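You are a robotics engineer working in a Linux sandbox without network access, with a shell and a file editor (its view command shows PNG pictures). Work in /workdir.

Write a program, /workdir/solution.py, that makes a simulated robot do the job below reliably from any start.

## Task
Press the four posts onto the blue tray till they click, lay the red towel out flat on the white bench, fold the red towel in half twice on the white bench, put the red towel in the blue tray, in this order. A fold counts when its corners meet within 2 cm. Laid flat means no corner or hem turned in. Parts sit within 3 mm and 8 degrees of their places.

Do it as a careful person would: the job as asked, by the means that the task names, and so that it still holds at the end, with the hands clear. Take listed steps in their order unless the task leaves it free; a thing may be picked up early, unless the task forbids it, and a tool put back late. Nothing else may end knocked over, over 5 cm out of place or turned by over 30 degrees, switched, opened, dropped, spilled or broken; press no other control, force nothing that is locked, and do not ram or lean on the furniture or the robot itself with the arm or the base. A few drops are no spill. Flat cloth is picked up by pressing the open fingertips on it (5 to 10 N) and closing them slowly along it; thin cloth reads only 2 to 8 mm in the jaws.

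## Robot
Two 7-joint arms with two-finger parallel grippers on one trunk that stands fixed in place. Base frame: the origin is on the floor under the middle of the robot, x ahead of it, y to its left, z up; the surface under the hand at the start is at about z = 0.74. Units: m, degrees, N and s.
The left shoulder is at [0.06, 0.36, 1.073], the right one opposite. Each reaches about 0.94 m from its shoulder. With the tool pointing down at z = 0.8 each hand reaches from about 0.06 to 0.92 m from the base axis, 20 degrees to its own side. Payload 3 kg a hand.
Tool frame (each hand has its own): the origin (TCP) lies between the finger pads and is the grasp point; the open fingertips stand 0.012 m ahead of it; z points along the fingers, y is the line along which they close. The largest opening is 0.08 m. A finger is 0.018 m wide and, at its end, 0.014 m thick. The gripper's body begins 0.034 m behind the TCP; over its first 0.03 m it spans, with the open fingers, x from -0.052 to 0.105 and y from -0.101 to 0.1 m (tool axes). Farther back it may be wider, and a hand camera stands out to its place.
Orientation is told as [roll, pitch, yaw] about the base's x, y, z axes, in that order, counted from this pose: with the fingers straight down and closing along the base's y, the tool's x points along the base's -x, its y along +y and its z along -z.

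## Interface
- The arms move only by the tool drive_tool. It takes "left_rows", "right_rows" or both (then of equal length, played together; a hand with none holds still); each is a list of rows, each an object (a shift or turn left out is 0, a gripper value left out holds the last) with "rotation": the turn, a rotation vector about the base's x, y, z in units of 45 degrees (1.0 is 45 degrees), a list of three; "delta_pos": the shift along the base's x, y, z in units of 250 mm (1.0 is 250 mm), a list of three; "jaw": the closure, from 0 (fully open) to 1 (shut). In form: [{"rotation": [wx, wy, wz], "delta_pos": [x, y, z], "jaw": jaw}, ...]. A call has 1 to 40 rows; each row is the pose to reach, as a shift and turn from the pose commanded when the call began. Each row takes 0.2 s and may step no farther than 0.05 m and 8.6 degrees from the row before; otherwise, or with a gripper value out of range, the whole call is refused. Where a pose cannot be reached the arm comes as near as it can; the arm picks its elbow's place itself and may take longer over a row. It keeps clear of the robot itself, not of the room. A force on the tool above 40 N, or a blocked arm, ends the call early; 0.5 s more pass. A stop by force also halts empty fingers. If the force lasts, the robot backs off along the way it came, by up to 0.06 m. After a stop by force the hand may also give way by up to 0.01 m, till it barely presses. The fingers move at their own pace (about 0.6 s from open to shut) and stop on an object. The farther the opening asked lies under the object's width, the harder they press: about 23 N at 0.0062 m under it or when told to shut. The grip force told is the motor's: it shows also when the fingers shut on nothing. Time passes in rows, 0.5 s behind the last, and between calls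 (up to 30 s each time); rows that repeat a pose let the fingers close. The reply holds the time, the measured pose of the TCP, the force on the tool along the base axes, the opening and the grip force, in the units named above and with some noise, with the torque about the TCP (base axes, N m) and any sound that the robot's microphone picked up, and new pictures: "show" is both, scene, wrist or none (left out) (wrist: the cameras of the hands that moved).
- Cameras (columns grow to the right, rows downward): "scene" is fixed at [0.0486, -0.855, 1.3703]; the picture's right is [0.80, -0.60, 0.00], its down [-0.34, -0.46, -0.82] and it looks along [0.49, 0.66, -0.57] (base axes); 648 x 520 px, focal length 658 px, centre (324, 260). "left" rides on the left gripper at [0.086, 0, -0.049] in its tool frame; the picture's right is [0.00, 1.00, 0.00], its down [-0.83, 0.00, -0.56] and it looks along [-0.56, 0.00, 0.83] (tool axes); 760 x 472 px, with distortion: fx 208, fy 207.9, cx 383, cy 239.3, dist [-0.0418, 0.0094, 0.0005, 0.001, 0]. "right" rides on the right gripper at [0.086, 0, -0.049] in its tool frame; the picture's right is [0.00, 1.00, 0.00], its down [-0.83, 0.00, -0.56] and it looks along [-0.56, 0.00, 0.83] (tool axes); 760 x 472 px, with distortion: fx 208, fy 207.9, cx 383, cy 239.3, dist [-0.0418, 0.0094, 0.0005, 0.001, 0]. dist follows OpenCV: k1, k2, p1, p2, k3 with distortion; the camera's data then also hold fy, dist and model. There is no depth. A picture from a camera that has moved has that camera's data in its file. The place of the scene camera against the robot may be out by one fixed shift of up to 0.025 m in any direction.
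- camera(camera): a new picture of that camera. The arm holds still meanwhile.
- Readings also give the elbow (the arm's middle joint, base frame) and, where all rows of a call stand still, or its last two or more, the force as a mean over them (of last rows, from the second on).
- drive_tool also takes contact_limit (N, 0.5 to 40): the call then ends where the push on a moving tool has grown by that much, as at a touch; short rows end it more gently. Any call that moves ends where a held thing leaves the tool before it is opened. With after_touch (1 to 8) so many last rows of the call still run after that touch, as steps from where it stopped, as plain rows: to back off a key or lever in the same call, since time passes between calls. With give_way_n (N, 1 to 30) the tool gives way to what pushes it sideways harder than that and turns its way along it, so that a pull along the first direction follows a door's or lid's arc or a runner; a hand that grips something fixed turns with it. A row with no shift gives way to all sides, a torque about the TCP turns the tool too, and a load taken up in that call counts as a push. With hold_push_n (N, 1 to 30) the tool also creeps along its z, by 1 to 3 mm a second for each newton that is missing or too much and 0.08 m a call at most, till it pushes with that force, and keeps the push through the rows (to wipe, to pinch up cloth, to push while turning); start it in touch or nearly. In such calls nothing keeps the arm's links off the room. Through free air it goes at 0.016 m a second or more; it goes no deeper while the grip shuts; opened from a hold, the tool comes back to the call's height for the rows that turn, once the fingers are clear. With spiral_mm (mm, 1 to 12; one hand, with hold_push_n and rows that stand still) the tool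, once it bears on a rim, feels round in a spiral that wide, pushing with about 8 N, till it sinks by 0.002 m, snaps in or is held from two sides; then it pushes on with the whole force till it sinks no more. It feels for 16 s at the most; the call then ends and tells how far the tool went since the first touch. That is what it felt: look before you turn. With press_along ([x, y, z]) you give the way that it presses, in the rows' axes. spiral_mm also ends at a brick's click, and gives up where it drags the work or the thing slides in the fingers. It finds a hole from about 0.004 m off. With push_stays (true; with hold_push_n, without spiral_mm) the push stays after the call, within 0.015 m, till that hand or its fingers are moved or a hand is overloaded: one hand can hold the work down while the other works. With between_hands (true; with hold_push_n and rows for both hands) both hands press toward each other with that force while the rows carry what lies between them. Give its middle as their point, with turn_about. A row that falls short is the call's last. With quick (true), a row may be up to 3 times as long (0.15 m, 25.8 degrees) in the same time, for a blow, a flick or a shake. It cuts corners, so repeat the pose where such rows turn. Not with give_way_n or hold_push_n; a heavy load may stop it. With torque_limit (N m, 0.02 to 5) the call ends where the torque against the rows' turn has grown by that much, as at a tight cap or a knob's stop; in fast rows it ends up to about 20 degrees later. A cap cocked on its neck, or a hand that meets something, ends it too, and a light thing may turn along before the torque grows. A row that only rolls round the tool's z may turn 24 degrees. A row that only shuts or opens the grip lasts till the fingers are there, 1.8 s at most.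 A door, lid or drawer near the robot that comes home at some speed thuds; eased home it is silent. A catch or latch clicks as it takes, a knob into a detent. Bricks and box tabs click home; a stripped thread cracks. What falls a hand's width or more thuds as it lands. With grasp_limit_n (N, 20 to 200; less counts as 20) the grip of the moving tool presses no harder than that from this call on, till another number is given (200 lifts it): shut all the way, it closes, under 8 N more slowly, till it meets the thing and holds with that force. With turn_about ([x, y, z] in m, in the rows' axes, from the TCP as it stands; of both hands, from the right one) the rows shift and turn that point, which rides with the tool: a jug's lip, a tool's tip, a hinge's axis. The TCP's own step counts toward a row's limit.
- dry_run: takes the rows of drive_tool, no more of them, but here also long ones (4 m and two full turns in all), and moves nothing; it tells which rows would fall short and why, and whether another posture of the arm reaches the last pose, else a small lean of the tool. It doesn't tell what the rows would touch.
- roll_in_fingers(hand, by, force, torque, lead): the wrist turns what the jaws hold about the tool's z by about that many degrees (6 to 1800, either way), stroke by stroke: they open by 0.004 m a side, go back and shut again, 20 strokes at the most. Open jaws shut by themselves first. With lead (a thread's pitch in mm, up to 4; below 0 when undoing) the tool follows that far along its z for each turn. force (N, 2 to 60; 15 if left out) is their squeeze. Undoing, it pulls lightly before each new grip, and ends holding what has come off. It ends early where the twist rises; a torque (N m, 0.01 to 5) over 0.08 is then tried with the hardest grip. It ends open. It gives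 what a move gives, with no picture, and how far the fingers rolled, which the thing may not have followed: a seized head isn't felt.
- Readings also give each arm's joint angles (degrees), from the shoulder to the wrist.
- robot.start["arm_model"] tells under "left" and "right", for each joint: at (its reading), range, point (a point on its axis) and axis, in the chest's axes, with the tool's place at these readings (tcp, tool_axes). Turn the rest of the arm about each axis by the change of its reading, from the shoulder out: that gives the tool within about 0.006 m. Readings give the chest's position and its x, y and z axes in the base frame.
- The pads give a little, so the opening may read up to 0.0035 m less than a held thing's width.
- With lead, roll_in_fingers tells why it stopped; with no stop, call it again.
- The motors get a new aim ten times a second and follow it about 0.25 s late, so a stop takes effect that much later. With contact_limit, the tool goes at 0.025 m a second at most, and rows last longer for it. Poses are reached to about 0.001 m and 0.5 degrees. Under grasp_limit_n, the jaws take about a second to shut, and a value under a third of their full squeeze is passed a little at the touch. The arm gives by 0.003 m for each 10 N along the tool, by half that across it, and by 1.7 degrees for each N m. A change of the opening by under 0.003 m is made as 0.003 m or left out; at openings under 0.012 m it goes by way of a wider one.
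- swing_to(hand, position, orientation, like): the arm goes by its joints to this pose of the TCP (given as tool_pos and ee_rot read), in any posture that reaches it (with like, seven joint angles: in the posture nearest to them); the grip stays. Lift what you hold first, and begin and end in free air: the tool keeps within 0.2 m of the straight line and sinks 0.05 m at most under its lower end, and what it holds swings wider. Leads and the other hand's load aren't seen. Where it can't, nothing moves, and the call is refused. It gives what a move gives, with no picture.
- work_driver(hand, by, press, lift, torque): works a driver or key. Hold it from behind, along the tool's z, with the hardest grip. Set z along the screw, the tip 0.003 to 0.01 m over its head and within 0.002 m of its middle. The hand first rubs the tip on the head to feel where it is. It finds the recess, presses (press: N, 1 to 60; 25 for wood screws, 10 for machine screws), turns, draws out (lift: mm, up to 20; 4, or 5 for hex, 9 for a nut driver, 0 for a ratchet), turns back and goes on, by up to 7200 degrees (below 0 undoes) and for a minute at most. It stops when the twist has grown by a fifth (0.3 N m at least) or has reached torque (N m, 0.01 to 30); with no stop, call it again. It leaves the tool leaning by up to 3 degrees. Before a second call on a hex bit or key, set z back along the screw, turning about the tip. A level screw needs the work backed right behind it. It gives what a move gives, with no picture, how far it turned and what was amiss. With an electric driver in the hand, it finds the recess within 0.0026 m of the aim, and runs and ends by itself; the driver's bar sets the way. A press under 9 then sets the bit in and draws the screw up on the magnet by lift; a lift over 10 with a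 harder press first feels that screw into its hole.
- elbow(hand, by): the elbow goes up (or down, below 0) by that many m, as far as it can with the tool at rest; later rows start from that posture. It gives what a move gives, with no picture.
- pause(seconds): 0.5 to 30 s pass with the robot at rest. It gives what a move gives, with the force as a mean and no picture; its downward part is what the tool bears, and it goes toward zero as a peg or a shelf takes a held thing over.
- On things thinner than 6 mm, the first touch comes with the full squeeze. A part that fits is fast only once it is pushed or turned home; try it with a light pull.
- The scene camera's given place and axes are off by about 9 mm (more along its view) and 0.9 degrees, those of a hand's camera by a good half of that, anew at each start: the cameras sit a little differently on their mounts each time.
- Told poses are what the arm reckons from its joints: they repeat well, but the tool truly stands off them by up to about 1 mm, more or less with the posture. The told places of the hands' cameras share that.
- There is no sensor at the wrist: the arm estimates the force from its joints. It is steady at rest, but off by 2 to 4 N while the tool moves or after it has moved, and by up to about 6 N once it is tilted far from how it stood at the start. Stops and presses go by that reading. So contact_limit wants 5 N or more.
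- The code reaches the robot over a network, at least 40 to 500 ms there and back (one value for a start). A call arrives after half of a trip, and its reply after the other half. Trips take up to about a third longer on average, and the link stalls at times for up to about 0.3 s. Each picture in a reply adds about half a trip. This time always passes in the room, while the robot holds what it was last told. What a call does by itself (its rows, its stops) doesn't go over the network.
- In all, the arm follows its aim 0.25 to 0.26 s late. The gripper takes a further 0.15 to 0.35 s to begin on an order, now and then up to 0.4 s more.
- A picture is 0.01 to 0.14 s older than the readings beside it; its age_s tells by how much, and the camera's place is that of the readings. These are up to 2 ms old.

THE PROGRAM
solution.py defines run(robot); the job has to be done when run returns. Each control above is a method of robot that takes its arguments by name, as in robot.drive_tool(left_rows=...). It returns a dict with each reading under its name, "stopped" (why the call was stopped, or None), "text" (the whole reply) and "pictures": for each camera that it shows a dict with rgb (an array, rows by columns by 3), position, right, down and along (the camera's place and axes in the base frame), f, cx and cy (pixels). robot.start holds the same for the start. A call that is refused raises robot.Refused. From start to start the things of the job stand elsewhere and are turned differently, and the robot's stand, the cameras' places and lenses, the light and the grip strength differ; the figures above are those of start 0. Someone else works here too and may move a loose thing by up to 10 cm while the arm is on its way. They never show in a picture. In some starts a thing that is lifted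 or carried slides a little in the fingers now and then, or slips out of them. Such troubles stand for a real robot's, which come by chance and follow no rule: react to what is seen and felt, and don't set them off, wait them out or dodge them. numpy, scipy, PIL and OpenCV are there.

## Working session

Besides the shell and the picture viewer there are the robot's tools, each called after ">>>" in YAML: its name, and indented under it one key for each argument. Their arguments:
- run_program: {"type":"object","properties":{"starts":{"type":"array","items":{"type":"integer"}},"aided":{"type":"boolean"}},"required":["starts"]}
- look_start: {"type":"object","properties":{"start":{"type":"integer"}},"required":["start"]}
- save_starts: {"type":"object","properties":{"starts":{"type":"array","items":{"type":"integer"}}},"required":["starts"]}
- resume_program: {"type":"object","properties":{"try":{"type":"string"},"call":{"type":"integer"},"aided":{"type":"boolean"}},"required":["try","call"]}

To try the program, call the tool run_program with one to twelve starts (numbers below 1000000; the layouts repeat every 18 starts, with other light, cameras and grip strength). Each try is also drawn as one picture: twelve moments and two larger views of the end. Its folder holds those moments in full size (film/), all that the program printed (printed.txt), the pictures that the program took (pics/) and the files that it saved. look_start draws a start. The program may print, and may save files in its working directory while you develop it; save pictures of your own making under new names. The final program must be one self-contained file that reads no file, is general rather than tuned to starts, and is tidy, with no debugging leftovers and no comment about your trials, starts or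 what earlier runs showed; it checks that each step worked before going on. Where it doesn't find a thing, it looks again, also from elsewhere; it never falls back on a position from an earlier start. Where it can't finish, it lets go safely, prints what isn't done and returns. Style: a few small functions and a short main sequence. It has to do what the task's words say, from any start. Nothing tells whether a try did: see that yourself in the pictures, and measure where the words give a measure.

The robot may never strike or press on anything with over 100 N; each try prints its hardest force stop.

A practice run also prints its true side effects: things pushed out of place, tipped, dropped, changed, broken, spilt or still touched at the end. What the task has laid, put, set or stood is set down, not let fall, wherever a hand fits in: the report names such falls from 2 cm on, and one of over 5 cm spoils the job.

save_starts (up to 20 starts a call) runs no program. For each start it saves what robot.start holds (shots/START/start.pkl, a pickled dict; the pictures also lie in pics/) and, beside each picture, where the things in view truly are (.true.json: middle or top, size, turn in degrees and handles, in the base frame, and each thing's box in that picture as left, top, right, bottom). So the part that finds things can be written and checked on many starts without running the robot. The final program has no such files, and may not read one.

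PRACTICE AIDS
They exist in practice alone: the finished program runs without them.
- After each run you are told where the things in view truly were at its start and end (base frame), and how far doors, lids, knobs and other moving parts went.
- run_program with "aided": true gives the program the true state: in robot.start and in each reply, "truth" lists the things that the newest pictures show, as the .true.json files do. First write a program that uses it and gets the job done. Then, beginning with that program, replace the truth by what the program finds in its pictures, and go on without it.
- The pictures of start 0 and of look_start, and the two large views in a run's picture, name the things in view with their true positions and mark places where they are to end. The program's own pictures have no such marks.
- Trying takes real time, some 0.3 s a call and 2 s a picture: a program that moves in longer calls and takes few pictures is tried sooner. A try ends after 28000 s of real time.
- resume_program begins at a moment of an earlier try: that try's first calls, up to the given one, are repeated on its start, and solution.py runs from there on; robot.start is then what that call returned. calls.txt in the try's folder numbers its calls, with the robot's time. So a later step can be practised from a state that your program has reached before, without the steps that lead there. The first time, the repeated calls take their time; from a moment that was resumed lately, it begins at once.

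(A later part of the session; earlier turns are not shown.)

```bash
cd /workdir; grep -v '  t \|plan ' runs/079_start1/log.txt | cut -c1-260 | head -150; tail -20 runs/079_start1/log.txt | cut -c1-250
```

```text
   1 VARIANT rest, dict()
   2 TOWEL  [[0.762, 0.512, 0.747], [0.416, 0.498, 0.745], [0.423, -0.009, 0.749], [0.772, 0.007, 0.741]] 0.97 0.752 {}
   6 kept 1 left
   6 TOWEL seen [[0.762, 0.512, 0.747], [0.416, 0.498, 0.745], [0.423, -0.009, 0.749], [0.772, 0.007, 0.741]] 0.97 0.752 {}
   6 RECT [0.3508, 0.4956, 0.3404, 0.5087] 0.9937 [0.0, 0.0035, 0.0, 0.009]
   6 FAULTS 0 0
   6 STAGE flat 327.1
   6 RECT [0.3508, 0.4956, 0.3404, 0.5087] 0.9937 [0.0, 0.0035, 0.0, 0.009]
   6 STRIPE 90.9903 -0.0108
   6 STRIPE -89.0097 0.0108
   6 STRIPE 270.9903 0.0108
   6 STRIPE 90.9903 -0.0108
   8 HOLD ['right', 'left'] [0.5915, 0.2527, 0.0, -89.0097] [0.575, 0.042, 0.006, -90.0] [0.3858, 0.8647]
   8 BIAS -0.003 -89.0097
  20 kept 2 right
  21 AIM ends right [0.0012, 0.003, 0.0035]
  21 ASTRAY right 0.0023 0.003
  23 kept 3 left
  23 AIM ends left [0.0082, 0.0014, 0.0085]
  23 ASTRAY left 0.0033 -0.003
 125 PINCH ['right', 'left'] [0.0029, 0.0029]
 125 TOWEL taken [[0.781, 0.475, 0.746], [0.427, 0.485, 0.745], [0.425, 0.007, 0.746], [0.778, 0.024, 0.741]] 0.92 0.765 {}
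 152 TOWEL hung [[0.763, 0.232, 0.792], [0.415, 0.22, 0.771], [0.399, 0.216, 0.772], [0.747, 0.218, 0.78]] 0.09 1.029 {'03': 21, '12': 16}
 181 kept 4 scene
 181 TOWEL laid -90.0 [[0.765, 0.257, 0.743], [0.415, 0.2, 0.741], [0.399, 0.185, 0.744], [0.75, 0.177, 0.741]] 0.42 0.763 {'03': 81, '12': 22}
 198 kept 5 right
 200 kept 6 left
 213 kept 7 left
 216 kept 8 left
 216 TOWEL seen [[0.765, 0.257, 0.743], [0.415, 0.2, 0.741], [0.4, 0.185, 0.744], [0.75, 0.177, 0.741]] 0.45 0.761 {'03': 81, '12': 21}
 216 RECT [0.2289, 0.3752, 0.2114, 0.353] 0.9073 [0.0035, 0.0031, 0.0049, 0.0015]
 216 STAGE fold1 False 384.6
 220 kept 9 left
 220 TOWEL seen [[0.765, 0.257, 0.743], [0.415, 0.2, 0.741], [0.4, 0.185, 0.744], [0.75, 0.177, 0.741]] 0.45 0.761 {'03': 81, '12': 21}
 220 RECT [0.2104, 0.352, 0.2215, 0.3766] 0.4463 [0.0058, 0.0015, 0.0016, 0.0025]
 220 PAIRS []
 220 HOLD ['left'] [0.4111, 0.0383, 0.0, -140.2304] [0.5, 0.027, 0.006, -90.0] [0.4142]
 227 kept 10 left
 227 AIM left 0 [-0.001, -0.0013] 0.0011
 256 PINCH ['left'] [0.0025]
 299 TOWEL hung [[0.537, 0.744, 0.952], [0.516, 0.657, 1.13], [0.53, 0.666, 1.108], [0.539, 0.722, 0.948]] 0.1 1.358 {'03': 22, '12': 17}
 363       ['stops so far: 1, the hardest at 40 N', 'stopped in row 8 (left hand): the force on the tool passed its limit at 40 N (the readings are from after the stop); the commanded pose is now the measured one']
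 370       ['stops so far: 1, the hardest at 40 N']
 373       ['stops so far: 1, the hardest at 40 N']
 375 kept 11 left
 375 TOWEL seen [[0.517, 0.435, 0.744], [0.532, 0.227, 0.754], [0.55, 0.243, 0.76], [0.519, 0.42, 0.744]] 0.29 0.777 {'03': 15, '12': 24}
 375 RECT [0.2901, 0.2674, 0.1368, 0.3284] 0.29 [0.0193, 0.0787, 0.0058, 0.0]
 375 PAIRS []
 375 HOLD ['left'] [0.5134, 0.4134, 0.0, 90.1166] [0.6464, 0.5696, 0.006, 75.0] [0.1841]
 381       ['stops so far: 1, the hardest at 40 N']
 383 kept 12 left
 383 AIM left 0 [-0.0007, 0.0016] 0.0007
 384       ['stops so far: 1, the hardest at 40 N']
 386       ['stops so far: 1, the hardest at 40 N']
 387       ['stops so far: 1, the hardest at 40 N']
 420       ['stops so far: 1, the hardest at 40 N']
 424       ['stops so far: 1, the hardest at 40 N']
 424 PINCH ['left'] [0.0029]
 451       ['stops so far: 1, the hardest at 40 N']
 455       ['stops so far: 1, the hardest at 40 N']
 455 TOWEL hung [[0.487, -0.029, 1.351], [0.501, -0.09, 1.04], [0.465, -0.064, 0.775], [0.562, -0.111, 0.885]] 0.07 1.354 {}
 468       ['stops so far: 1, the hardest at 40 N']
 479       ['stops so far: 1, the hardest at 40 N']
 483       ['stops so far: 1, the hardest at 40 N']
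 487       ['stops so far: 1, the hardest at 40 N']
 488 kept 13 left
 489 TOWEL seen [[0.652, 0.59, 0.747], [0.578, 0.308, 0.741], [0.516, 0.049, 0.741], [0.666, 0.113, 0.741]] 0.38 0.771 {}
 489 PAIRS [(0.03, [[0.51, 0.03], [0.65, 0.59]], False), (-3.16, [[0.66, 0.12], [0.65, 0.59]], True), (0.01, [[0.65, 0.59], [0.42, 0.08]], False)]
 489 HOLD ['right', 'left'] [0.5738, 0.3106, 0.0, -13.5844] [0.736, 0.303, 0.006, 0.0] [0.2743, 0.0]
 494       ['stops so far: 1, the hardest at 40 N']
 497       ['stops so far: 1, the hardest at 40 N']
 499 kept 14 right
 499 AIM right 0 [-0.0176, -0.0044] 0.0082
 501 kept 15 left
 501 AIM left 0 None 0.0086
 502       ['stops so far: 1, the hardest at 40 N']
 504       ['stops so far: 1, the hardest at 40 N']
 506       ['stops so far: 1, the hardest at 40 N']
 523       ['stops so far: 1, the hardest at 40 N']
 527       ['stops so far: 1, the hardest at 40 N']
 531       ['stops so far: 1, the hardest at 40 N']
 540       ['stops so far: 2, the hardest at 40 N', 'stopped in row 8 (left hand): the force on the tool passed its limit at 40 N (the readings are from after the stop); the commanded pose is now the measured one']
 562       ['stops so far: 3, the hardest at 40 N', 'stopped in row 6 (left hand): the force on the tool passed its limit at 40 N (the readings are from after the stop); the commanded pose is now the measured one']
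 585       ['stops so far: 3, the hardest at 40 N']
 588       ['stops so far: 3, the hardest at 40 N']
 588 PINCH ['right', 'left'] [0.0029, 0.0022]
 610       ['stops so far: 3, the hardest at 40 N']
 620       ['stops so far: 3, the hardest at 40 N']
 629       ['stops so far: 3, the hardest at 40 N']
 629 SPAN 0.5722
 637       ['stops so far: 3, the hardest at 40 N']
 637 TOWEL hung [[0.527, 0.596, 1.125], [0.493, 0.319, 0.949], [0.524, 0.017, 1.1], [0.504, 0.157, 0.868]] 0.18 1.139 {}
 655       ['stops so far: 3, the hardest at 40 N']
 666       ['stops so far: 4, the hardest at 40 N', 'stopped in row 9 (left hand): the force on the tool passed its limit at 40 N (the readings are from after the stop); the commanded pose is now the measured one']
 670       ['stops so far: 4, the hardest at 40 N']
 673       ['stops so far: 4, the hardest at 40 N']
 677       ['stops so far: 4, the hardest at 40 N']
 679 kept 16 left
 679 TOWEL seen [[0.74, 0.589, 0.745], [0.603, 0.33, 0.749], [0.742, 0.027, 0.741], [0.499, 0.17, 0.741]] 0.48 0.77 {}
 679 PAIRS [(-0.24, [[0.74, -0.0], [0.74, 0.59]], False), (1.55, [[0.74, 0.59], [0.5, 0.17]], True)]
 680 HOLD ['right', 'left'] [0.627, 0.3718, 0.0, -30.2022] [0.736, 0.303, 0.006, 0.0] [0.0, 0.0]
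 684       ['stops so far: 4, the hardest at 40 N']
 689       ['stops so far: 4, the hardest at 40 N']
 690 kept 17 right
 690 AIM right 0 [-0.0048, -0.0039] 0.0015
 692 kept 18 left
 692 AIM left 0 [-0.0005, -0.0001] 0.0054
 694       ['stops so far: 4, the hardest at 40 N']
 695       ['stops so far: 4, the hardest at 40 N']
 697       ['stops so far: 4, the hardest at 40 N']
 712       ['stops so far: 4, the hardest at 40 N']
 716       ['stops so far: 4, the hardest at 40 N']
 722       ['stops so far: 4, the hardest at 40 N']
 739       ['stops so far: 4, the hardest at 40 N']
 744       ['stops so far: 4, the hardest at 40 N']
 744 PINCH ['right', 'left'] [0.0022, 0.0025]
 765       ['stops so far: 4, the hardest at 40 N']
 781       ['stops so far: 4, the hardest at 40 N', "stopped in row 14 (left hand): the force on the tool changed by as much as was asked; the commanded pose now lies on the row's line, as far along as the tool got"]
 788       ['stops so far: 4, the hardest at 40 N']
 788 SPAN 0.4929
 793       ['stops so far: 4, the hardest at 40 N']
 793 TOWEL hung [[0.514, 0.555, 1.122], [0.575, 0.407, 0.921], [0.497, 0.096, 0.8], [0.515, 0.044, 1.121]] 0.13 1.144 {}
 811       ['stops so far: 4, the hardest at 40 N']
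 823       ['stops so far: 4, the hardest at 40 N']
 829       ['stops so far: 4, the hardest at 40 N']
 832       ['stops so far: 4, the hardest at 40 N']
 836       ['stops so far: 4, the hardest at 40 N']
 837 kept 19 left
 837 TOWEL seen [[0.741, 0.54, 0.744], [0.561, 0.357, 0.741], [0.444, 0.061, 0.745], [0.744, 0.047, 0.746]] 0.72 0.769 {}
 837 PAIRS [(0.19, [[0.44, 0.07], [0.74, 0.55]], False), (-0.93, [[0.76, 0.04], [0.74, 0.55]], True)]
 838 HOLD ['right', 'left'] [0.604, 0.3073, 0.0, -31.7963] [0.736, 0.303, 0.006, 0.0] [0.0111, 0.0]
 841       ['stops so far: 4, the hardest at 40 N']
 844       ['stops so far: 4, the hardest at 40 N']
 845 kept 20 right
 845 AIM right 0 [-0.0039, -0.0039] 0.0007
 847 kept 21 left
 847 AIM left 0 None 0.017
 849       ['stops so far: 4, the hardest at 40 N']
 850       ['stops so far: 4, the hardest at 40 N']
 852       ['stops so far: 4, the hardest at 40 N']
 883       ['stops so far: 4, the hardest at 40 N']
 887       ['stops so far: 4, the hardest at 40 N']
 891       ['stops so far: 4, the hardest at 40 N']
 901       ['stops so far: 5, the hardest at 40 N', 'stopped in row 12 (left hand): the force on the tool passed its limit at 40 N (the readings are from after the stop); the commanded pose is now the measured one']
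 924       ['stops so far: 5, the hardest at 40 N']
 928       ['stops so far: 5, the hardest at 40 N']
 928 PINCH ['right', 'left'] [0.0029, 0.0022]
 949       ['stops so far: 5, the hardest at 40 N']
 960       ['stops so far: 5, the hardest at 40 N']
 967       ['stops so far: 5, the hardest at 40 N']
    towel = spread_towel(cell, spot)
  File "solution.py", line 1410, in spread_towel
    spot = first([turn_over(cell, towel, corners), spot])
                  ~~~~~~~~~^^^^^^^^^^^^^^^^^^^^^^
  File "solution.py", line 1357, in turn_over
    if hold is None or not hold.take():
                           ~~~~~~~~~^^
  File "solution.py", line 1151, in take
    arm.move([raised(grip, .025), raised(grip, .006)], speed=.1)
    ~~~~~~~~^^^^^^^^^^^^^^^^^^^^^^^^^^^^^^^^^^^^^^^^^^^^^^^^^^^^
  File "solution.py", line 264, in move
    return self.cell.drive({self: way}, **options)
           ~~~~~~~~~~~~~~~^^^^^^^^^^^^^^^^^^^^^^^^
  File "solution.py", line 326, in drive
    reply = self.call('drive_tool', **rows, **options)
  File "solution.py", line 296, in call
    if time.time() - T0 > LIMIT[0]: raise TimeoutError('real time is up')  # DEV
                                    ^^^^^^^^^^^^^^^^^^^^^^^^^^^^^^^^^^^^^
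TimeoutError: real time is up
```

```bash
cd /workdir; awk '$1>=20 && $1<=200' runs/079_start1/log.txt | grep -v 'plan ' | cut -c1-230; cat dev/pv.py; python3 dev/pv.py '[2,3,4,5,6,8]' 3 079; grep -h "stopped in" runs/079_start1/log.txt | cut -c1-130; grep -B2 "passed its limit" runs/079_start1/log.txt | grep '  t ' | cut -c1-200
```

```text
  20 kept 2 right
  21 AIM ends right [0.0012, 0.003, 0.0035]
  21 ASTRAY right 0.0023 0.003
  23 kept 3 left
  23 AIM ends left [0.0082, 0.0014, 0.0085]
  23 ASTRAY left 0.0033 -0.003
  24   t 339.3 left [0.7605, 0.2557, 0.8662, 180.8, -6.2] F [0.4, 0.0, 0.1] w 0.04 0.0 q [-17.0, 52.0, 35.0, 79.0, -29.0, 65.0, -156.0]
  24   t 339.3 right [0.4001, 0.2489, 0.8659, -178.1, 17.9] F [-1.1, -1.0, 0.5] w 0.0403 0.0 q [50.0, 38.0, 15.0, 98.0, -38.0, 42.0, -92.0]
  25   t 340.3 left [0.7575, 0.2573, 0.8016, 180.8, -6.1] F [-0.1, -0.8, 0.2] w 0.04 0.0 q [-16.0, 57.0, 33.0, 79.0, -31.0, 59.0, -156.0]
  25   t 340.3 right [0.4371, 0.2467, 0.8019, -178.1, 17.9] F [-1.0, -0.8, 0.4] w 0.0403 0.1 q [49.0, 48.0, 13.0, 92.0, -41.0, 38.0, -93.0]
  27   t 341.5 right [0.4368, 0.2465, 0.7617, -178.1, 17.9] F [-0.9, -1.7, 0.0] w 0.0403 0.0 q [50.0, 52.0, 11.0, 89.0, -43.0, 36.0, -91.0]
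  63   t 351.1 right [0.4403, 0.2479, 0.7563, -178.0, 18.1] F [-2.5, -1.7, 6.7] w 0.0029 4.6 q [50.0, 53.0, 11.0, 88.0, -43.0, 35.0, -91.0]
  70   t 352.2 right [0.4395, 0.2465, 0.7641, -178.0, 18.0] F [-0.9, 0.3, -1.2] w 0.0029 5.0 q [50.0, 52.0, 11.0, 89.0, -43.0, 36.0, -92.0]
  75   t 353.2 left [0.7568, 0.2576, 0.7621, 180.3, -6.2] F [1.0, -0.3, -2.2] w 0.04 0.0 q [-15.0, 61.0, 31.0, 78.0, -32.0, 57.0, -156.0]
 119   t 361.8 left [0.7566, 0.2558, 0.7544, 180.2, -6.0] F [1.5, 0.4, 4.6] w 0.0032 8.3 q [-14.0, 62.0, 31.0, 78.0, -33.0, 56.0, -156.0]
 125   t 362.8 left [0.7559, 0.2578, 0.7615, 180.2, -6.2] F [0.2, -0.1, -1.0] w 0.0029 6.4 q [-15.0, 61.0, 31.0, 78.0, -32.0, 56.0, -156.0]
 125 PINCH ['right', 'left'] [0.0029, 0.0029]
 125 TOWEL taken [[0.781, 0.475, 0.746], [0.427, 0.485, 0.745], [0.425, 0.007, 0.746], [0.778, 0.024, 0.741]] 0.92 0.765 {}
 145   t 366.6 left [0.7319, 0.2142, 1.028, 179.7, -4.8] F [1.0, -0.7, -1.0] w 0.0029 6.7 q [-18.0, 36.0, 41.0, 81.0, -22.0, 76.0, -156.0]
 145   t 366.6 right [0.4181, 0.2149, 1.0279, -179.6, 14.4] F [-0.1, -1.2, -0.1] w 0.0029 5.2 q [40.0, 23.0, 24.0, 98.0, -26.0, 56.0, -105.0]
 152 TOWEL hung [[0.763, 0.232, 0.792], [0.415, 0.22, 0.771], [0.399, 0.216, 0.772], [0.747, 0.218, 0.78]] 0.09 1.029 {'03': 21, '12': 16}
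 178   t 371.1 left [0.7319, 0.0419, 0.7621, 179.9, 3.5] F [0.2, 0.3, -0.3] w 0.0029 7.1 q [5.0, 63.0, 29.0, 75.0, -36.0, 48.0, -137.0]
 178   t 371.1 right [0.4171, 0.0428, 0.7622, -178.9, 12.1] F [0.2, -0.8, 0.7] w 0.0029 4.7 q [37.0, 32.0, 8.0, 128.0, -50.0, 17.0, -90.0]
 181 kept 4 scene
 181 TOWEL laid -90.0 [[0.765, 0.257, 0.743], [0.415, 0.2, 0.741], [0.399, 0.185, 0.744], [0.75, 0.177, 0.741]] 0.42 0.763 {'03': 81, '12': 22}
 196   t 375.0 left [0.7251, 0.0414, 0.8727, 179.9, 3.5] F [0.2, -1.0, -1.8] w 0.0198 0.1 q [1.0, 51.0, 34.0, 80.0, -34.0, 55.0, -137.0]
 196   t 375.0 right [0.3941, 0.042, 0.8723, -179.0, 12.4] F [-0.6, -1.4, -0.7] w 0.0198 0.1 q [29.0, 14.0, 21.0, 137.0, -34.0, 25.0, -102.0]
 198 kept 5 right
 200 kept 6 left
exec(open('/workdir/dev/off.py').read())
d=sorted(glob.glob('/workdir/runs/*'))[-1] if len(sys.argv)<4 else glob.glob('/workdir/runs/'+sys.argv[3]+'*')[0]
fs=sorted(glob.glob(d+'/p*.pkl')); sel=eval(sys.argv[1]); cols=int(sys.argv[2])
fs=[f for f in fs if int(f.split('/')[-1][1:4]) in sel]; ims=[]
for f in fs:
    v=load(f); im=np.ascontiguousarray(v.picture['rgb'][...,::-1]); im=cv2.resize(im,None,fx=2,fy=2,interpolation=cv2.INTER_CUBIC); c=truthc(v)
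    if c is not None:
        for k,p in enumerate(v.pixels(c)): u=tuple((2*p+.5).round().astype(int).clip(-5000,5000).tolist()); cv2.circle(im,u,4,(0,255,0),1); cv2.putText(im,str(k),(u[0]+5,u[1]+5),0,.6,(255,255,0),2)
    ims.append(im[0:750,0:1000] if 'scene' in f else im[330:810,446:1086] if v.pose[2]<.9 else im[100:760,320:1200])
w=1560//cols; save(ims,cols,w,w*3//4,[f.split('/')[-1][:-4] for f in fs])
 363       ['stops so far: 1, the hardest at 40 N', 'stopped in row 8 (left hand): the force on the tool passed its limit at 40 N 
 540       ['stops so far: 2, the hardest at 40 N', 'stopped in row 8 (left hand): the force on the tool passed its limit at 40 N 
 562       ['stops so far: 3, the hardest at 40 N', 'stopped in row 6 (left hand): the force on the tool passed its limit at 40 N 
 666       ['stops so far: 4, the hardest at 40 N', 'stopped in row 9 (left hand): the force on the tool passed its limit at 40 N 
 781       ['stops so far: 4, the hardest at 40 N', "stopped in row 14 (left hand): the force on the tool changed by as much as wa
 901       ['stops so far: 5, the hardest at 40 N', 'stopped in row 12 (left hand): the force on the tool passed its limit at 40 N
1099       ['stops so far: 6, the hardest at 40 N', 'stopped in row 6 (left hand): the force on the tool passed its limit at 40 N 
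1162       ['stops so far: 6, the hardest at 40 N', "stopped in row 10 (left hand): the force on the tool changed by as much as wa
1293       ['stops so far: 7, the hardest at 40 N', 'stopped in row 5 (left hand): the force on the tool passed its limit at 40 N 
1299       ['stops so far: 8, the hardest at 40 N', 'stopped in row 3 (left hand): the force on the tool passed its limit at 40 N 
1744       ['stops so far: 9, the hardest at 40 N', 'stopped in row 8 (right hand): the force on the tool passed its limit at 40 N
1749       ['stops so far: 10, the hardest at 40 N', 'stopped in row 2 (right hand): the force on the tool passed its limit at 40 
1908       ['stops so far: 11, the hardest at 40 N', 'stopped in row 8 (right hand): the force on the tool passed its limit at 40 
2051       ['stops so far: 11, the hardest at 40 N', "stopped in row 14 (left hand): the force on the tool changed by as much as w
2214       ['stops so far: 11, the hardest at 40 N', "stopped in row 10 (left hand): the force on the tool changed by as much as w
 322   t 411.1 left [0.5002, 0.0271, 0.7618, -90.0, 0.0] F [2.1, 1.4, -0.4] w 0.0025 37.1 q [27.0, 34.0, 9.0, 124.0, -12.0, 23.0, -44.0]
 363   t 419.4 left [0.4999, 0.0271, 0.7522, -90.0, 0.0] F [0.3, -0.3, -2.6] w 0.0306 0.0 q [27.0, 35.0, 8.0, 124.0, -13.0, 22.0, -44.0]
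 540   t 480.3 left [0.6424, 0.5753, 0.7523, 242.4, 0.0] F [1.4, 0.7, 0.5] w 0.0349 0.2 q [-21.0, 42.0, 0.0, 109.0, -0.0, 30.0, -138.0]
 562   t 487.3 left [0.6424, 0.5753, 0.7523, 242.3, 0.0] F [1.9, -0.8, -0.3] w 0.0112 0.1 q [-21.0, 42.0, 0.0, 109.0, -1.0, 30.0, -138.0]
 666   t 509.9 left [0.7406, 0.589, 0.7529, 256.4, 6.0] F [-1.5, 1.4, -2.4] w 0.0374 0.1 q [-16.0, 54.0, -2.0, 85.0, -5.0, 38.0, -117.0]
 666   t 509.9 right [0.7327, 0.0171, 0.7571, 126.5, 3.0] F [-0.8, -1.0, 0.2] w 0.0371 0.0 q [28.0, 67.0, 2.0, 60.0, -6.0, 54.0, -94.0]
 901   t 591.4 left [0.75, 0.5326, 0.7522, 292.2, -1.2] F [-0.7, -0.2, 2.7] w 0.0108 0.8 q [-20.0, 55.0, 6.0, 84.0, -6.0, 42.0, -79.0]
1099   t 650.6 left [0.8208, 0.5793, 0.7544, 207.6, 22.1] F [-0.4, 0.0, 0.7] w 0.04 0.0 q [-15.0, 62.0, -1.0, 76.0, -10.0, 20.0, -159.0]
1293   t 714.2 left [0.7174, 0.5268, 0.7522, 286.3, 0.1] F [0.9, -0.1, -1.9] w 0.0396 0.1 q [-20.0, 50.0, 6.0, 94.0, -8.0, 37.0, -83.0]
1299   t 715.5 left [0.7175, 0.5265, 0.752, 286.3, 0.0] F [0.2, -0.5, -1.1] w 0.0292 0.5 q [-20.0, 50.0, 6.0, 94.0, -8.0, 37.0, -83.0]
1744   t 856.3 right [0.5011, 0.0467, 0.7524, 89.7, 0.1] F [-2.5, -1.1, 0.9] w 0.0349 0.2 q [38.0, 40.0, 4.0, 114.0, -6.0, 27.0, -43.0]
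1749   t 857.5 right [0.5011, 0.0477, 0.7525, 89.7, 0.1] F [-2.7, -2.1, 4.6] w 0.0288 0.1 q [38.0, 40.0, 4.0, 113.0, -6.0, 27.0, -43.0]
1908   t 896.6 left [0.7389, 0.5903, 0.7544, 287.1, 0.0] F [1.7, -1.3, -0.4] w 0.0317 0.0 q [-29.0, 56.0, 13.0, 82.0, -16.0, 44.0, -83.0]
1908   t 896.6 right [0.7352, 0.019, 0.7544, 83.6, -14.3] F [-1.0, -0.3, 0.6] w 0.0317 0.2 q [22.0, 64.0, 8.0, 69.0, 7.0, 40.0, -64.0]
```

View /workdir/v/a.png

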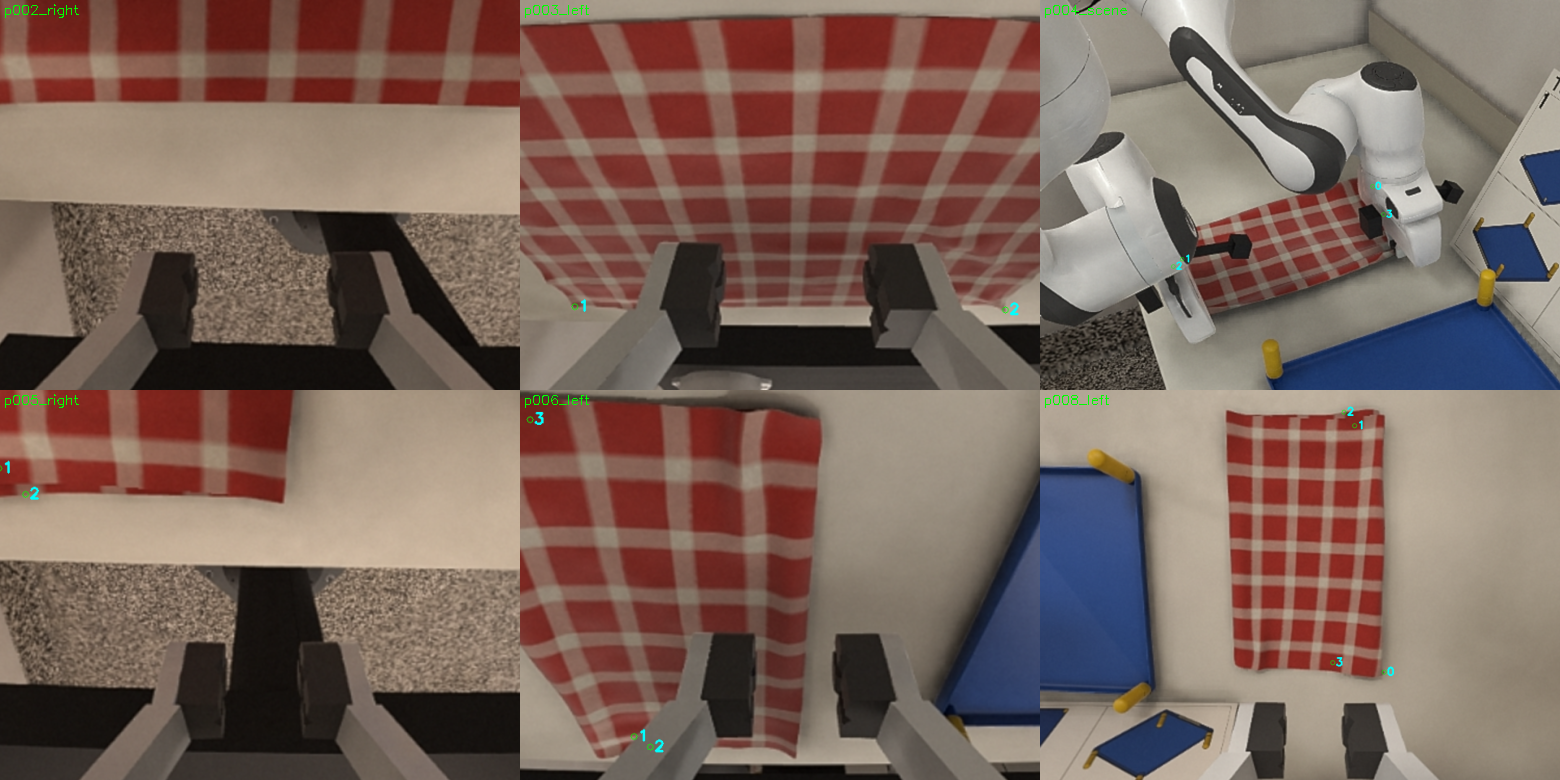

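```bash
cd /workdir; awk '$1>=830' runs/079_start1/log.txt | grep 'TOWEL\|PAIRS\|FAULTS\|RECT\|HOLD\|SPAN\|PINCH\|kept' | grep -v 'kept.*right' | cut -c1-200 | head -120; sed -n 64,108p dev/x10.py
```

```text
 837 kept 19 left
 837 TOWEL seen [[0.741, 0.54, 0.744], [0.561, 0.357, 0.741], [0.444, 0.061, 0.745], [0.744, 0.047, 0.746]] 0.72 0.769 {}
 837 PAIRS [(0.19, [[0.44, 0.07], [0.74, 0.55]], False), (-0.93, [[0.76, 0.04], [0.74, 0.55]], True)]
 838 HOLD ['right', 'left'] [0.604, 0.3073, 0.0, -31.7963] [0.736, 0.303, 0.006, 0.0] [0.0111, 0.0]
 847 kept 21 left
 928 PINCH ['right', 'left'] [0.0029, 0.0022]
 967 SPAN 0.5706
 971 TOWEL hung [[0.519, 0.594, 1.132], [0.56, 0.428, 0.893], [0.511, -0.002, 1.125], [0.584, 0.191, 0.858]] 0.18 1.145 {}
1020 kept 22 left
1023 kept 23 left
1023 TOWEL seen [[0.833, 0.583, 0.75], [0.57, 0.439, 0.754], [0.752, -0.004, 0.749], [0.487, 0.221, 0.742]] 0.56 0.767 {}
1023 PAIRS [(-0.02, [[0.76, -0.0], [0.84, 0.59]], False), (1.07, [[0.84, 0.59], [0.49, 0.22]], True)]
1024 HOLD ['right', 'left'] [0.6625, 0.4017, 0.0, -43.5744] [0.736, 0.303, 0.006, 0.0] [0.0, 0.0]
1040 kept 25 left
1131 PINCH ['right', 'left'] [0.0025, 0.0029]
1169 SPAN 0.5005
1172 TOWEL hung [[0.513, 0.555, 1.128], [0.486, 0.25, 1.042], [0.549, 0.038, 0.792], [0.515, 0.043, 1.122]] 0.11 1.138 {}
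1230 kept 26 left
1230 TOWEL seen [[0.711, 0.547, 0.741], [0.682, 0.235, 0.76], [0.426, 0.02, 0.744], [0.75, 0.046, 0.755]] 0.53 0.767 {}
1230 PAIRS [(0.45, [[0.42, 0.03], [0.71, 0.55]], False), (-1.32, [[0.75, 0.05], [0.71, 0.55]], True), (-0.32, [[0.71, 0.55], [0.42, 0.1]], False)]
1231 HOLD ['right', 'left'] [0.5772, 0.2845, 0.0, -29.0733] [0.736, 0.303, 0.006, 0.0] [0.0791, 0.0]
1242 kept 28 left
1318 PINCH ['right', 'left'] [0.0029, 0.0104]
1350 SPAN 0.5715
1354 TOWEL hung [[0.512, 0.602, 1.127], [0.544, 0.428, 0.892], [0.512, -0.006, 1.122], [0.577, 0.185, 0.858]] 0.17 1.139 {}
1402 kept 29 left
1406 kept 30 left
1406 TOWEL seen [[0.803, 0.605, 0.751], [0.552, 0.44, 0.755], [0.752, -0.001, 0.763], [0.501, 0.206, 0.744]] 0.55 0.765 {}
1406 PAIRS [(-0.22, [[0.5, 0.21], [0.81, 0.61]], True), (0.1, [[0.76, -0.01], [0.81, 0.61]], False)]
1407 HOLD ['right', 'left'] [0.7754, 0.3043, 0.0, -4.6027] [0.736, 0.303, 0.006, 0.0] [1.9676, 0.0]
1417 kept 32 left
1498 PINCH ['right', 'left'] [0.0022, 0.0022]
1522 SPAN 0.5717
1525 TOWEL hung [[0.523, 0.594, 1.113], [0.486, 0.396, 0.884], [0.535, -0.012, 1.121], [0.511, 0.15, 0.88]] 0.18 1.134 {}
1585 kept 33 left
1585 TOWEL seen [[0.719, 0.612, 0.743], [0.497, 0.396, 0.758], [0.745, -0.018, 0.754], [0.491, 0.153, 0.746]] 0.55 0.769 {}
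1585 PAIRS [(-0.66, [[0.49, 0.15], [0.73, 0.62]], True), (-1.0, [[0.75, -0.02], [0.73, 0.62]], False)]
1585 HOLD ['left'] [0.5072, 0.1587, 0.0, -151.3951] [0.5, 0.027, 0.006, -90.0] [0.0653]
1594 kept 34 left
1646 PINCH ['left'] [0.0018]
1688 TOWEL hung [[0.425, 0.663, 0.875], [0.438, 0.762, 0.91], [0.592, 0.63, 1.057], [0.5, 0.653, 1.352]] 0.09 1.354 {}
1717 kept 35 left
1717 TOWEL seen [[0.416, 0.49, 0.742], [0.448, 0.536, 0.758], [0.541, 0.242, 0.741], [0.524, 0.03, 0.741]] 0.35 0.783 {'01': 56}
1717 PAIRS [(-0.15, [[0.5, 0.03], [0.44, 0.55]], False)]
1718 HOLD ['right', 'left'] [0.4763, 0.2901, 0.0, 6.1332] [0.736, 0.303, 0.006, 0.0] [0.3207, 0.2895]
1729 kept 37 left
1808 PINCH ['right', 'left'] [0.0036, 0.0025]
1854 SPAN 0.5721
1858 TOWEL hung [[0.538, 0.398, 0.861], [0.515, 0.601, 1.124], [0.581, 0.228, 1.024], [0.521, -0.002, 1.127]] 0.21 1.149 {}
1926 kept 38 left
1926 TOWEL seen [[0.516, 0.42, 0.744], [0.746, 0.605, 0.746], [0.723, 0.225, 0.741], [0.747, 0.024, 0.751]] 0.39 0.78 {}
1926 PAIRS [(-1.43, [[0.74, 0.02], [0.75, 0.61]], False), (1.83, [[0.74, 0.02], [0.51, 0.42]], False)]
1927 HOLD ['right', 'left'] [0.6354, 0.2276, 0.0, 28.7166] [0.736, 0.303, 0.006, 0.0] [0.503, 0.1087]
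1939 kept 40 left
2020 PINCH ['right', 'left'] [0.0032, 0.0025]
2058 SPAN 0.4685
2064 TOWEL hung [[0.51, 0.549, 1.13], [0.536, 0.522, 0.799], [0.518, 0.02, 0.854], [0.513, 0.054, 1.15]] 0.12 1.15 {}
2107 kept 41 left
2107 TOWEL seen [[0.729, 0.545, 0.764], [0.453, 0.527, 0.748], [0.498, 0.016, 0.746], [0.751, 0.052, 0.756]] 0.82 0.766 {}
2107 RECT [0.3122, 0.507, 0.2812, 0.4563] 0.8559 [0.0036, 0.0015, 0.0014, 0.0]
2107 PAIRS [(0.35, [[0.5, 0.02], [0.74, 0.55]], False), (3.27, [[0.5, 0.02], [0.45, 0.53]], False), (-2.81, [[0.75, 0.04], [0.74, 0.55]], False), (0.31, [[0.75, 0.04], [0.45, 0.53]], False)]
2108 HOLD ['right', 'left'] [0.4873, 0.2761, 0.0, 4.8907] [0.736, 0.303, 0.006, 0.0] [0.0, 0.2641]
2119 kept 43 left
2191 PINCH ['right', 'left'] [0.0029, 0.0025]
2219 SPAN 0.5015
2223 TOWEL hung [[0.529, 0.561, 0.81], [0.516, 0.542, 1.103], [0.509, 0.037, 1.13], [0.56, 0.056, 0.826]] 0.1 1.13 {}
2264 kept 44 left
2264 TOWEL seen [[0.444, 0.562, 0.746], [0.73, 0.54, 0.757], [0.73, 0.043, 0.756], [0.469, 0.051, 0.742]] 0.88 0.758 {}
2264 RECT [0.3205, 0.5036, 0.3111, 0.5022] 0.9104 [0.0037, 0.0002, 0.0097, 0.0058]
2264 FAULTS 0 4
2264 HOLD ['left'] [0.7195, 0.509, 0.0, 43.8822] [0.7483, 0.5368, 0.003, 43.8822] [0.0]
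2264 HOLD ['right'] [0.7195, 0.509, 0.0, 43.8822] [0.7483, 0.5368, 0.003, 43.8822] None
2269 kept 45 left
2297 kept 46 left
2297 HOLD ['left'] [0.4839, 0.5144, 0.0, 133.8822] [0.4562, 0.5433, 0.003, 133.8822] [0.2532]
2297 HOLD ['right'] [0.4839, 0.5144, 0.0, 133.8822] [0.4562, 0.5433, 0.003, 133.8822] None
2302 kept 47 left
2327 kept 48 left
2327 HOLD ['left'] [0.4856, 0.0957, 0.0, 223.8822] [0.4568, 0.068, 0.003, 223.8822] [0.0112]
2328 HOLD ['right'] [0.4856, 0.0957, 0.0, 223.8822] [0.4568, 0.068, 0.003, 223.8822] [0.0]
2366 HOLD ['left'] [0.7119, 0.0918, 0.0, -46.1178] [0.7396, 0.063, 0.003, -46.1178] [0.0]
2367 HOLD ['right'] [0.7119, 0.0918, 0.0, -46.1178] [0.7396, 0.063, 0.003, -46.1178] [0.0]
2375 kept 51 left
2403 kept 52 left
2408 kept 53 left
2408 TOWEL seen [[0.447, 0.56, 0.745], [0.742, 0.544, 0.752], [0.751, 0.042, 0.767], [0.468, 0.055, 0.743]] 0.88 0.767 {}
2408 RECT [0.3199, 0.5006, 0.3036, 0.4905] 0.8925 [0.0, 0.0007, 0.006, 0.0]
2408 FAULTS 1 4
2408 HOLD ['right', 'left'] [0.4961, 0.3072, 0.0, 0.3049] [0.736, 0.303, 0.006, 0.0] [0.6381, 0.2194]
2421 kept 55 left
2467 PINCH ['right', 'left'] [0.0108, 0.0025]
2485 TOWEL hung [[0.535, 0.546, 1.086], [0.554, 0.54, 0.771], [0.564, 0.025, 0.79], [0.539, 0.057, 1.084]] 0.16 1.1 {}
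2565 kept 56 left
2565 TOWEL seen [[0.776, 0.55, 0.743], [0.485, 0.538, 0.741], [0.508, 0.023, 0.741], [0.77, 0.044, 0.751]] 0.9 0.757 {}
2565 RECT [0.3223, 0.5065, 0.3154, 0.509] 0.9261 [0.0019, 0.0, 0.0015, 0.0112]
2565 FAULTS 2 4
2565 HOLD ['left'] [0.7372, 0.5042, 0.0, 47.2026] [0.7643, 0.5336, 0.003, 47.2026] [0.0]
2565 HOLD ['right'] [0.7372, 0.5042, 0.0, 47.2026] [0.7643, 0.5336, 0.003, 47.2026] None
2569 kept 57 left
2588 kept 58 left
2588 HOLD ['left'] [0.5, 0.4934, 0.0, 137.2026] [0.4707, 0.5206, 0.003, 137.2026] [0.2299]
2588 HOLD ['right'] [0.5, 0.4934, 0.0, 137.2026] [0.4707, 0.5206, 0.003, 137.2026] None
2593 kept 59 left
2614 kept 60 left
2614 HOLD ['left'] [0.518, 0.0721, 0.0, 227.2026] [0.4908, 0.0428, 0.003, 227.2026] [0.0]
2614 HOLD ['right'] [0.518, 0.0721, 0.0, 227.2026] [0.4908, 0.0428, 0.003, 227.2026] [0.0]
2619 kept 61 left
2640 kept 62 left
2641 HOLD ['left'] [0.7484, 0.0802, 0.0, -42.7974] [0.7778, 0.0531, 0.003, -42.7974] [1.1689]
2641 HOLD ['right'] [0.7484, 0.0802, 0.0, -42.7974] [0.7778, 0.0531, 0.003, -42.7974] [0.7729]
2678 kept 65 left
2678 TOWEL seen [[0.777, 0.548, 0.742], [0.485, 0.535, 0.741], [0.499, 0.019, 0.741], [0.779, 0.039, 0.758]] 0.9 0.758 {}
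2678 RECT [0.3221, 0.5049, 0.3175, 0.5018] 0.9207 [0.0031, 0.0, 0.0, 0.0034]
2678 FAULTS 3 4
2679 HOLD ['right', 'left'] [0.5152, 0.2797, 0.0, 1.6305] [0.736, 0.303, 0.006, 0.0] [0.6178, 0.2078]
2688 kept 67 left
2731 PINCH ['right', 'left'] [0.0032, 0.009]
2747 TOWEL hung [[0.539, 0.559, 0.799], [0.534, 0.549, 1.081], [0.536, 0.051, 1.091], [0.573, 0.054, 0.821]] 0.14 1.109 {}
2834 kept 68 left
2834 TOWEL seen [[0.457, 0.559, 0.745], [0.754, 0.562, 0.756], [0.753, 0.057, 0.755], [0.468, 0.045, 0.741]] 0.9 0.756 {}
def hang(cell, towel, size, kinds, drag=(.11, .04), closed=None, finals=None, sweep=.025, only=None, lead=None, shift=0):
    corners = towel.as_rectangle(size, .04); half = size[1] / 2
    places = []
    for a, b in (corners[1:3], [corners[3], corners[0]]):
        out = bearing(b.tip - a.tip) - 90
        kind = kinds[0] if closed is None or heading(out) @ heading(closed) > 0 else kinds[1]
        places.append((Corner((a.tip + b.tip) / 2, out, .013, 1), kind))
    d = half; steps = [(d + .115, d + .025), (d + .015, d - .015), (.66 * d, .68 * d), (.34 * d, .4 * d), (.14 * d, .2 * d), (.01, .02), (0, .006)] if d > .2 else [(.28, .195), (.21, .165), (.15, .13), (.105, .095), (.065, .06), (.03, .03), (0, .008)]
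    options = []
    for right, left in (places, places[::-1]):
        across = 90 + wrap(bearing(left[0].tip - right[0].tip) - 90)
        for side in (90, -90):
            if abs(across - 90) < 125 and (only is None or heading(across + side) @ heading(only) > .5):
                hold = Hold(cell, {a: (c._replace(tip=c.tip - shift * heading(across + side)), p) for a, (c, p) in ((cell.right, right), (cell.left, left))}, across + side)
                for final in finals or (across,):
                    cost, end = handiest_end(hold, final + side, np.array([half, size[0]]), steps)
                    options.append((cost + ((across - 90) / 120) ** 2, end, hold))
    hold = None
    for _, end, h in sorted(options, key=lambda o: o[0]):
        st = course(h.start, end, steps)
        fwd = lambda d, z: h.start + [*(d * heading(h.start[3])), z, 0]
        st[1:7] = [fwd(.45 * half, .4 * half), fwd(.8 * half, .6 * half), *np.linspace(fwd(.8 * half, half + .02), st[6], 4)]
        if h.plan(st): hold = h; break
    if closed is None or lead is None: log('TAKEN', hold.take())
    else:
        hold.hover(); A = max(hold.plans, key=lambda a: heading(hold.corners[a].outward) @ heading(closed)); B = A.other
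        grips = {a: hold.aim(a) for a in (A, B)}; hold.work_jaws(grips, [1])
        A.move([raised(grips[A], .03), raised(grips[A], .006)], speed=.1); hold.shut(A); A.move([raised(A.pose, lead)], speed=.06)
        B.look(); scene(cell, 'ridge')
        B.move([raised(grips[B], .03), raised(grips[B], .006)], speed=.1); hold.shut(B); B.move([raised(B.pose, .03)], speed=.06)
        log('PINCH', np.array([a.read('grip_width') for a in (A, B)])); hold.settle_grips()
    scene(cell, 'taken')
    hold.follow(hold.stations[:7], .16); scene(cell, 'hung')
    cell.call('pause', seconds=1); cell.drive({a: carried(a, g, hold.start, hold.stations[7:]) for a, g in hold.grips.items()}, speed=.7, quick=True); scene(cell, 'laid')
    ahead = np.r_[heading(hold.stations[-1, 3]), 0, 0, 0]
    cell.drive({a: [a.pose] * 4 + [raised(a.pose + sweep * ahead, .003), raised(a.pose + sweep * ahead, .04), above(a.pose)] for a in hold.grips}, speed=.1, opening=.02)
    for a in hold.grips: a.look()
    t = look_at_towel(cell, hold.stations[-1, :2] - half / 2 * ahead[:2], .3)
    return t, hold.stations[-1, 3]
def PB(opening=.04, inset=.016): return Pinch((-inset, 0), (-inset, 0), opening, [(t, tilt, abs(tilt) / 40) for t in (0, 180) for tilt in (0, -12, 12, -24)])
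def PC(opening=.04, flap=.034): return Pinch((opening / 2 - flap, 0), (-flap, 0), opening, [(t, tilt, abs(tilt) / 40) for t in (90, -90) for tilt in (0, -12, 12, -24)])
def h12(cell, k1=(PB(),), k2=(PB(.05), PC()), two=True, **k):
    LIMIT[0] = time.time() - T0 + 560
    t = look_at_towel(cell, mid(cell)); t, crease = hang(cell, t, TOWEL, k1, **k); log('STAGE fold1')
    if two: hang(cell, t, HALF, k2, closed=crease); log('STAGE fold2')
```

```bash
cd /workdir; python3 dev/pv.py '[16,19,23,26,30,33,38,41,44,53,56,68]' 4 079; diff <(sed -n '/^def trailing/,/^def carried/p' dev/src_078/50_cloth.py) /dev/null | head -5; grep -n "steps\|def lay\|def course" dev/src_078/*.py | head -40
```

```text
1,13d0
< def trailing(depth, inset=.014):
<     """Steps that let a hanging towel down, its free hem first, and draw it out flat."""
<     return [(depth + .075, depth - inset + .03), (depth + .035, depth - inset - .015), (inset + .01, .03), (inset, .025), (inset, .003)]
< 
dev/src_078/10_core.py:68:    """Cut ways (count, waypoints, 5) into equally many short steps; the first pose is left out."""
dev/src_078/20_vision.py:172:    steps = np.median(np.where(shade[:, 6:] > np.log(6), shade[:, :-6] - shade[:, 6:], 0), axis=0)
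dev/src_078/20_vision.py:173:    log('end', ys[3 + steps.argmax()], steps.max())  # DEV
dev/src_078/20_vision.py:174:    return ys[3 + steps.argmax()] if steps.max() > .12 else cell.end
dev/src_078/20_vision.py:179:    steps = np.arange(-32, 33) * .0005
dev/src_078/20_vision.py:180:    r, _, b = np.moveaxis(view.sample(level_grid(guess[0] + steps, guess[1] + steps, PIN_TOP - .002)), -1, 0)
dev/src_078/20_vision.py:182:    radii = np.hypot(*np.meshgrid(steps[17:-17], steps[17:-17]))
dev/src_078/20_vision.py:186:    return guess + steps[15:-15][list(np.unravel_index(match.argmax(), match.shape))] if match.max() > .36 else None
dev/src_078/30_posts.py:100:def lay_post_down(cell, arm, tilt, flip):
dev/src_078/50_cloth.py:44:def course(start, end, steps):
dev/src_078/50_cloth.py:45:    """The stations from a grip on the bench up, round and through the steps; the seventh is the first step."""
dev/src_078/50_cloth.py:46:    lay = np.array([(*(end[:2] - back * heading(end[3])), height, end[3]) for back, height in steps])
dev/src_078/60_towel.py:32:def handiest_end(hold, facing, size, steps):
dev/src_078/60_towel.py:44:        costs += np.max([strain(arm, hands - back * heading(facing), height) for back, height in steps], 0) + strain(arm, spot)
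dev/src_078/60_towel.py:48:def best_hold(options, steps, tries=5):
dev/src_078/60_towel.py:51:        if hold.plan(course(hold.start, end, steps)):
dev/src_078/60_towel.py:52:            hold.middle = end[:2] - (steps[1][0] - .035) / 2 * heading(end[3])
dev/src_078/60_towel.py:57:def two_handed(cell, towel, places, steps, flip):
dev/src_078/60_towel.py:66:                cost, end = handiest_end(hold, final + side, TOWEL, steps)
dev/src_078/60_towel.py:74:    ranked, steps = [], trailing(TOWEL[0])
dev/src_078/60_towel.py:86:    return first(best_hold(two_handed(cell, towel, [(corner, ANY_PINCH) for corner in pair], steps, flip), steps)
dev/src_078/60_towel.py:94:    steps, size = trailing(.58, .02), np.array([.58, .2])
dev/src_078/60_towel.py:102:        hold = best_hold([(*handiest_end(hold, corner.outward + wrap(facing - corner.outward), size, steps), hold)
dev/src_078/60_towel.py:103:                          for hold in holds for facing in (-105, -90, -75, 75, 90, 105)], steps)
dev/src_078/60_towel.py:109:def lay_out(cell, towel, tried):
dev/src_078/60_towel.py:127:    steps, options = trailing(TOWEL[0], FLAP), []
dev/src_078/60_towel.py:130:                    for cost, end, hold in two_handed(cell, towel, scoops(pair), steps, True)]
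dev/src_078/60_towel.py:131:    hold = best_hold(options, steps, 14)
dev/src_078/70_fold.py:48:    steps = [(0, half + .03), (half + .03) * heading(60), (half, .07), (1.43 * half, .004 if size is TOWEL else .008)]
dev/src_078/70_fold.py:53:        stations = [hold.start + [0, 0, .03, 0], *(hold.start + [*((ahead - pull) * heading(facing)), height, 0] for ahead, height in steps)]
```

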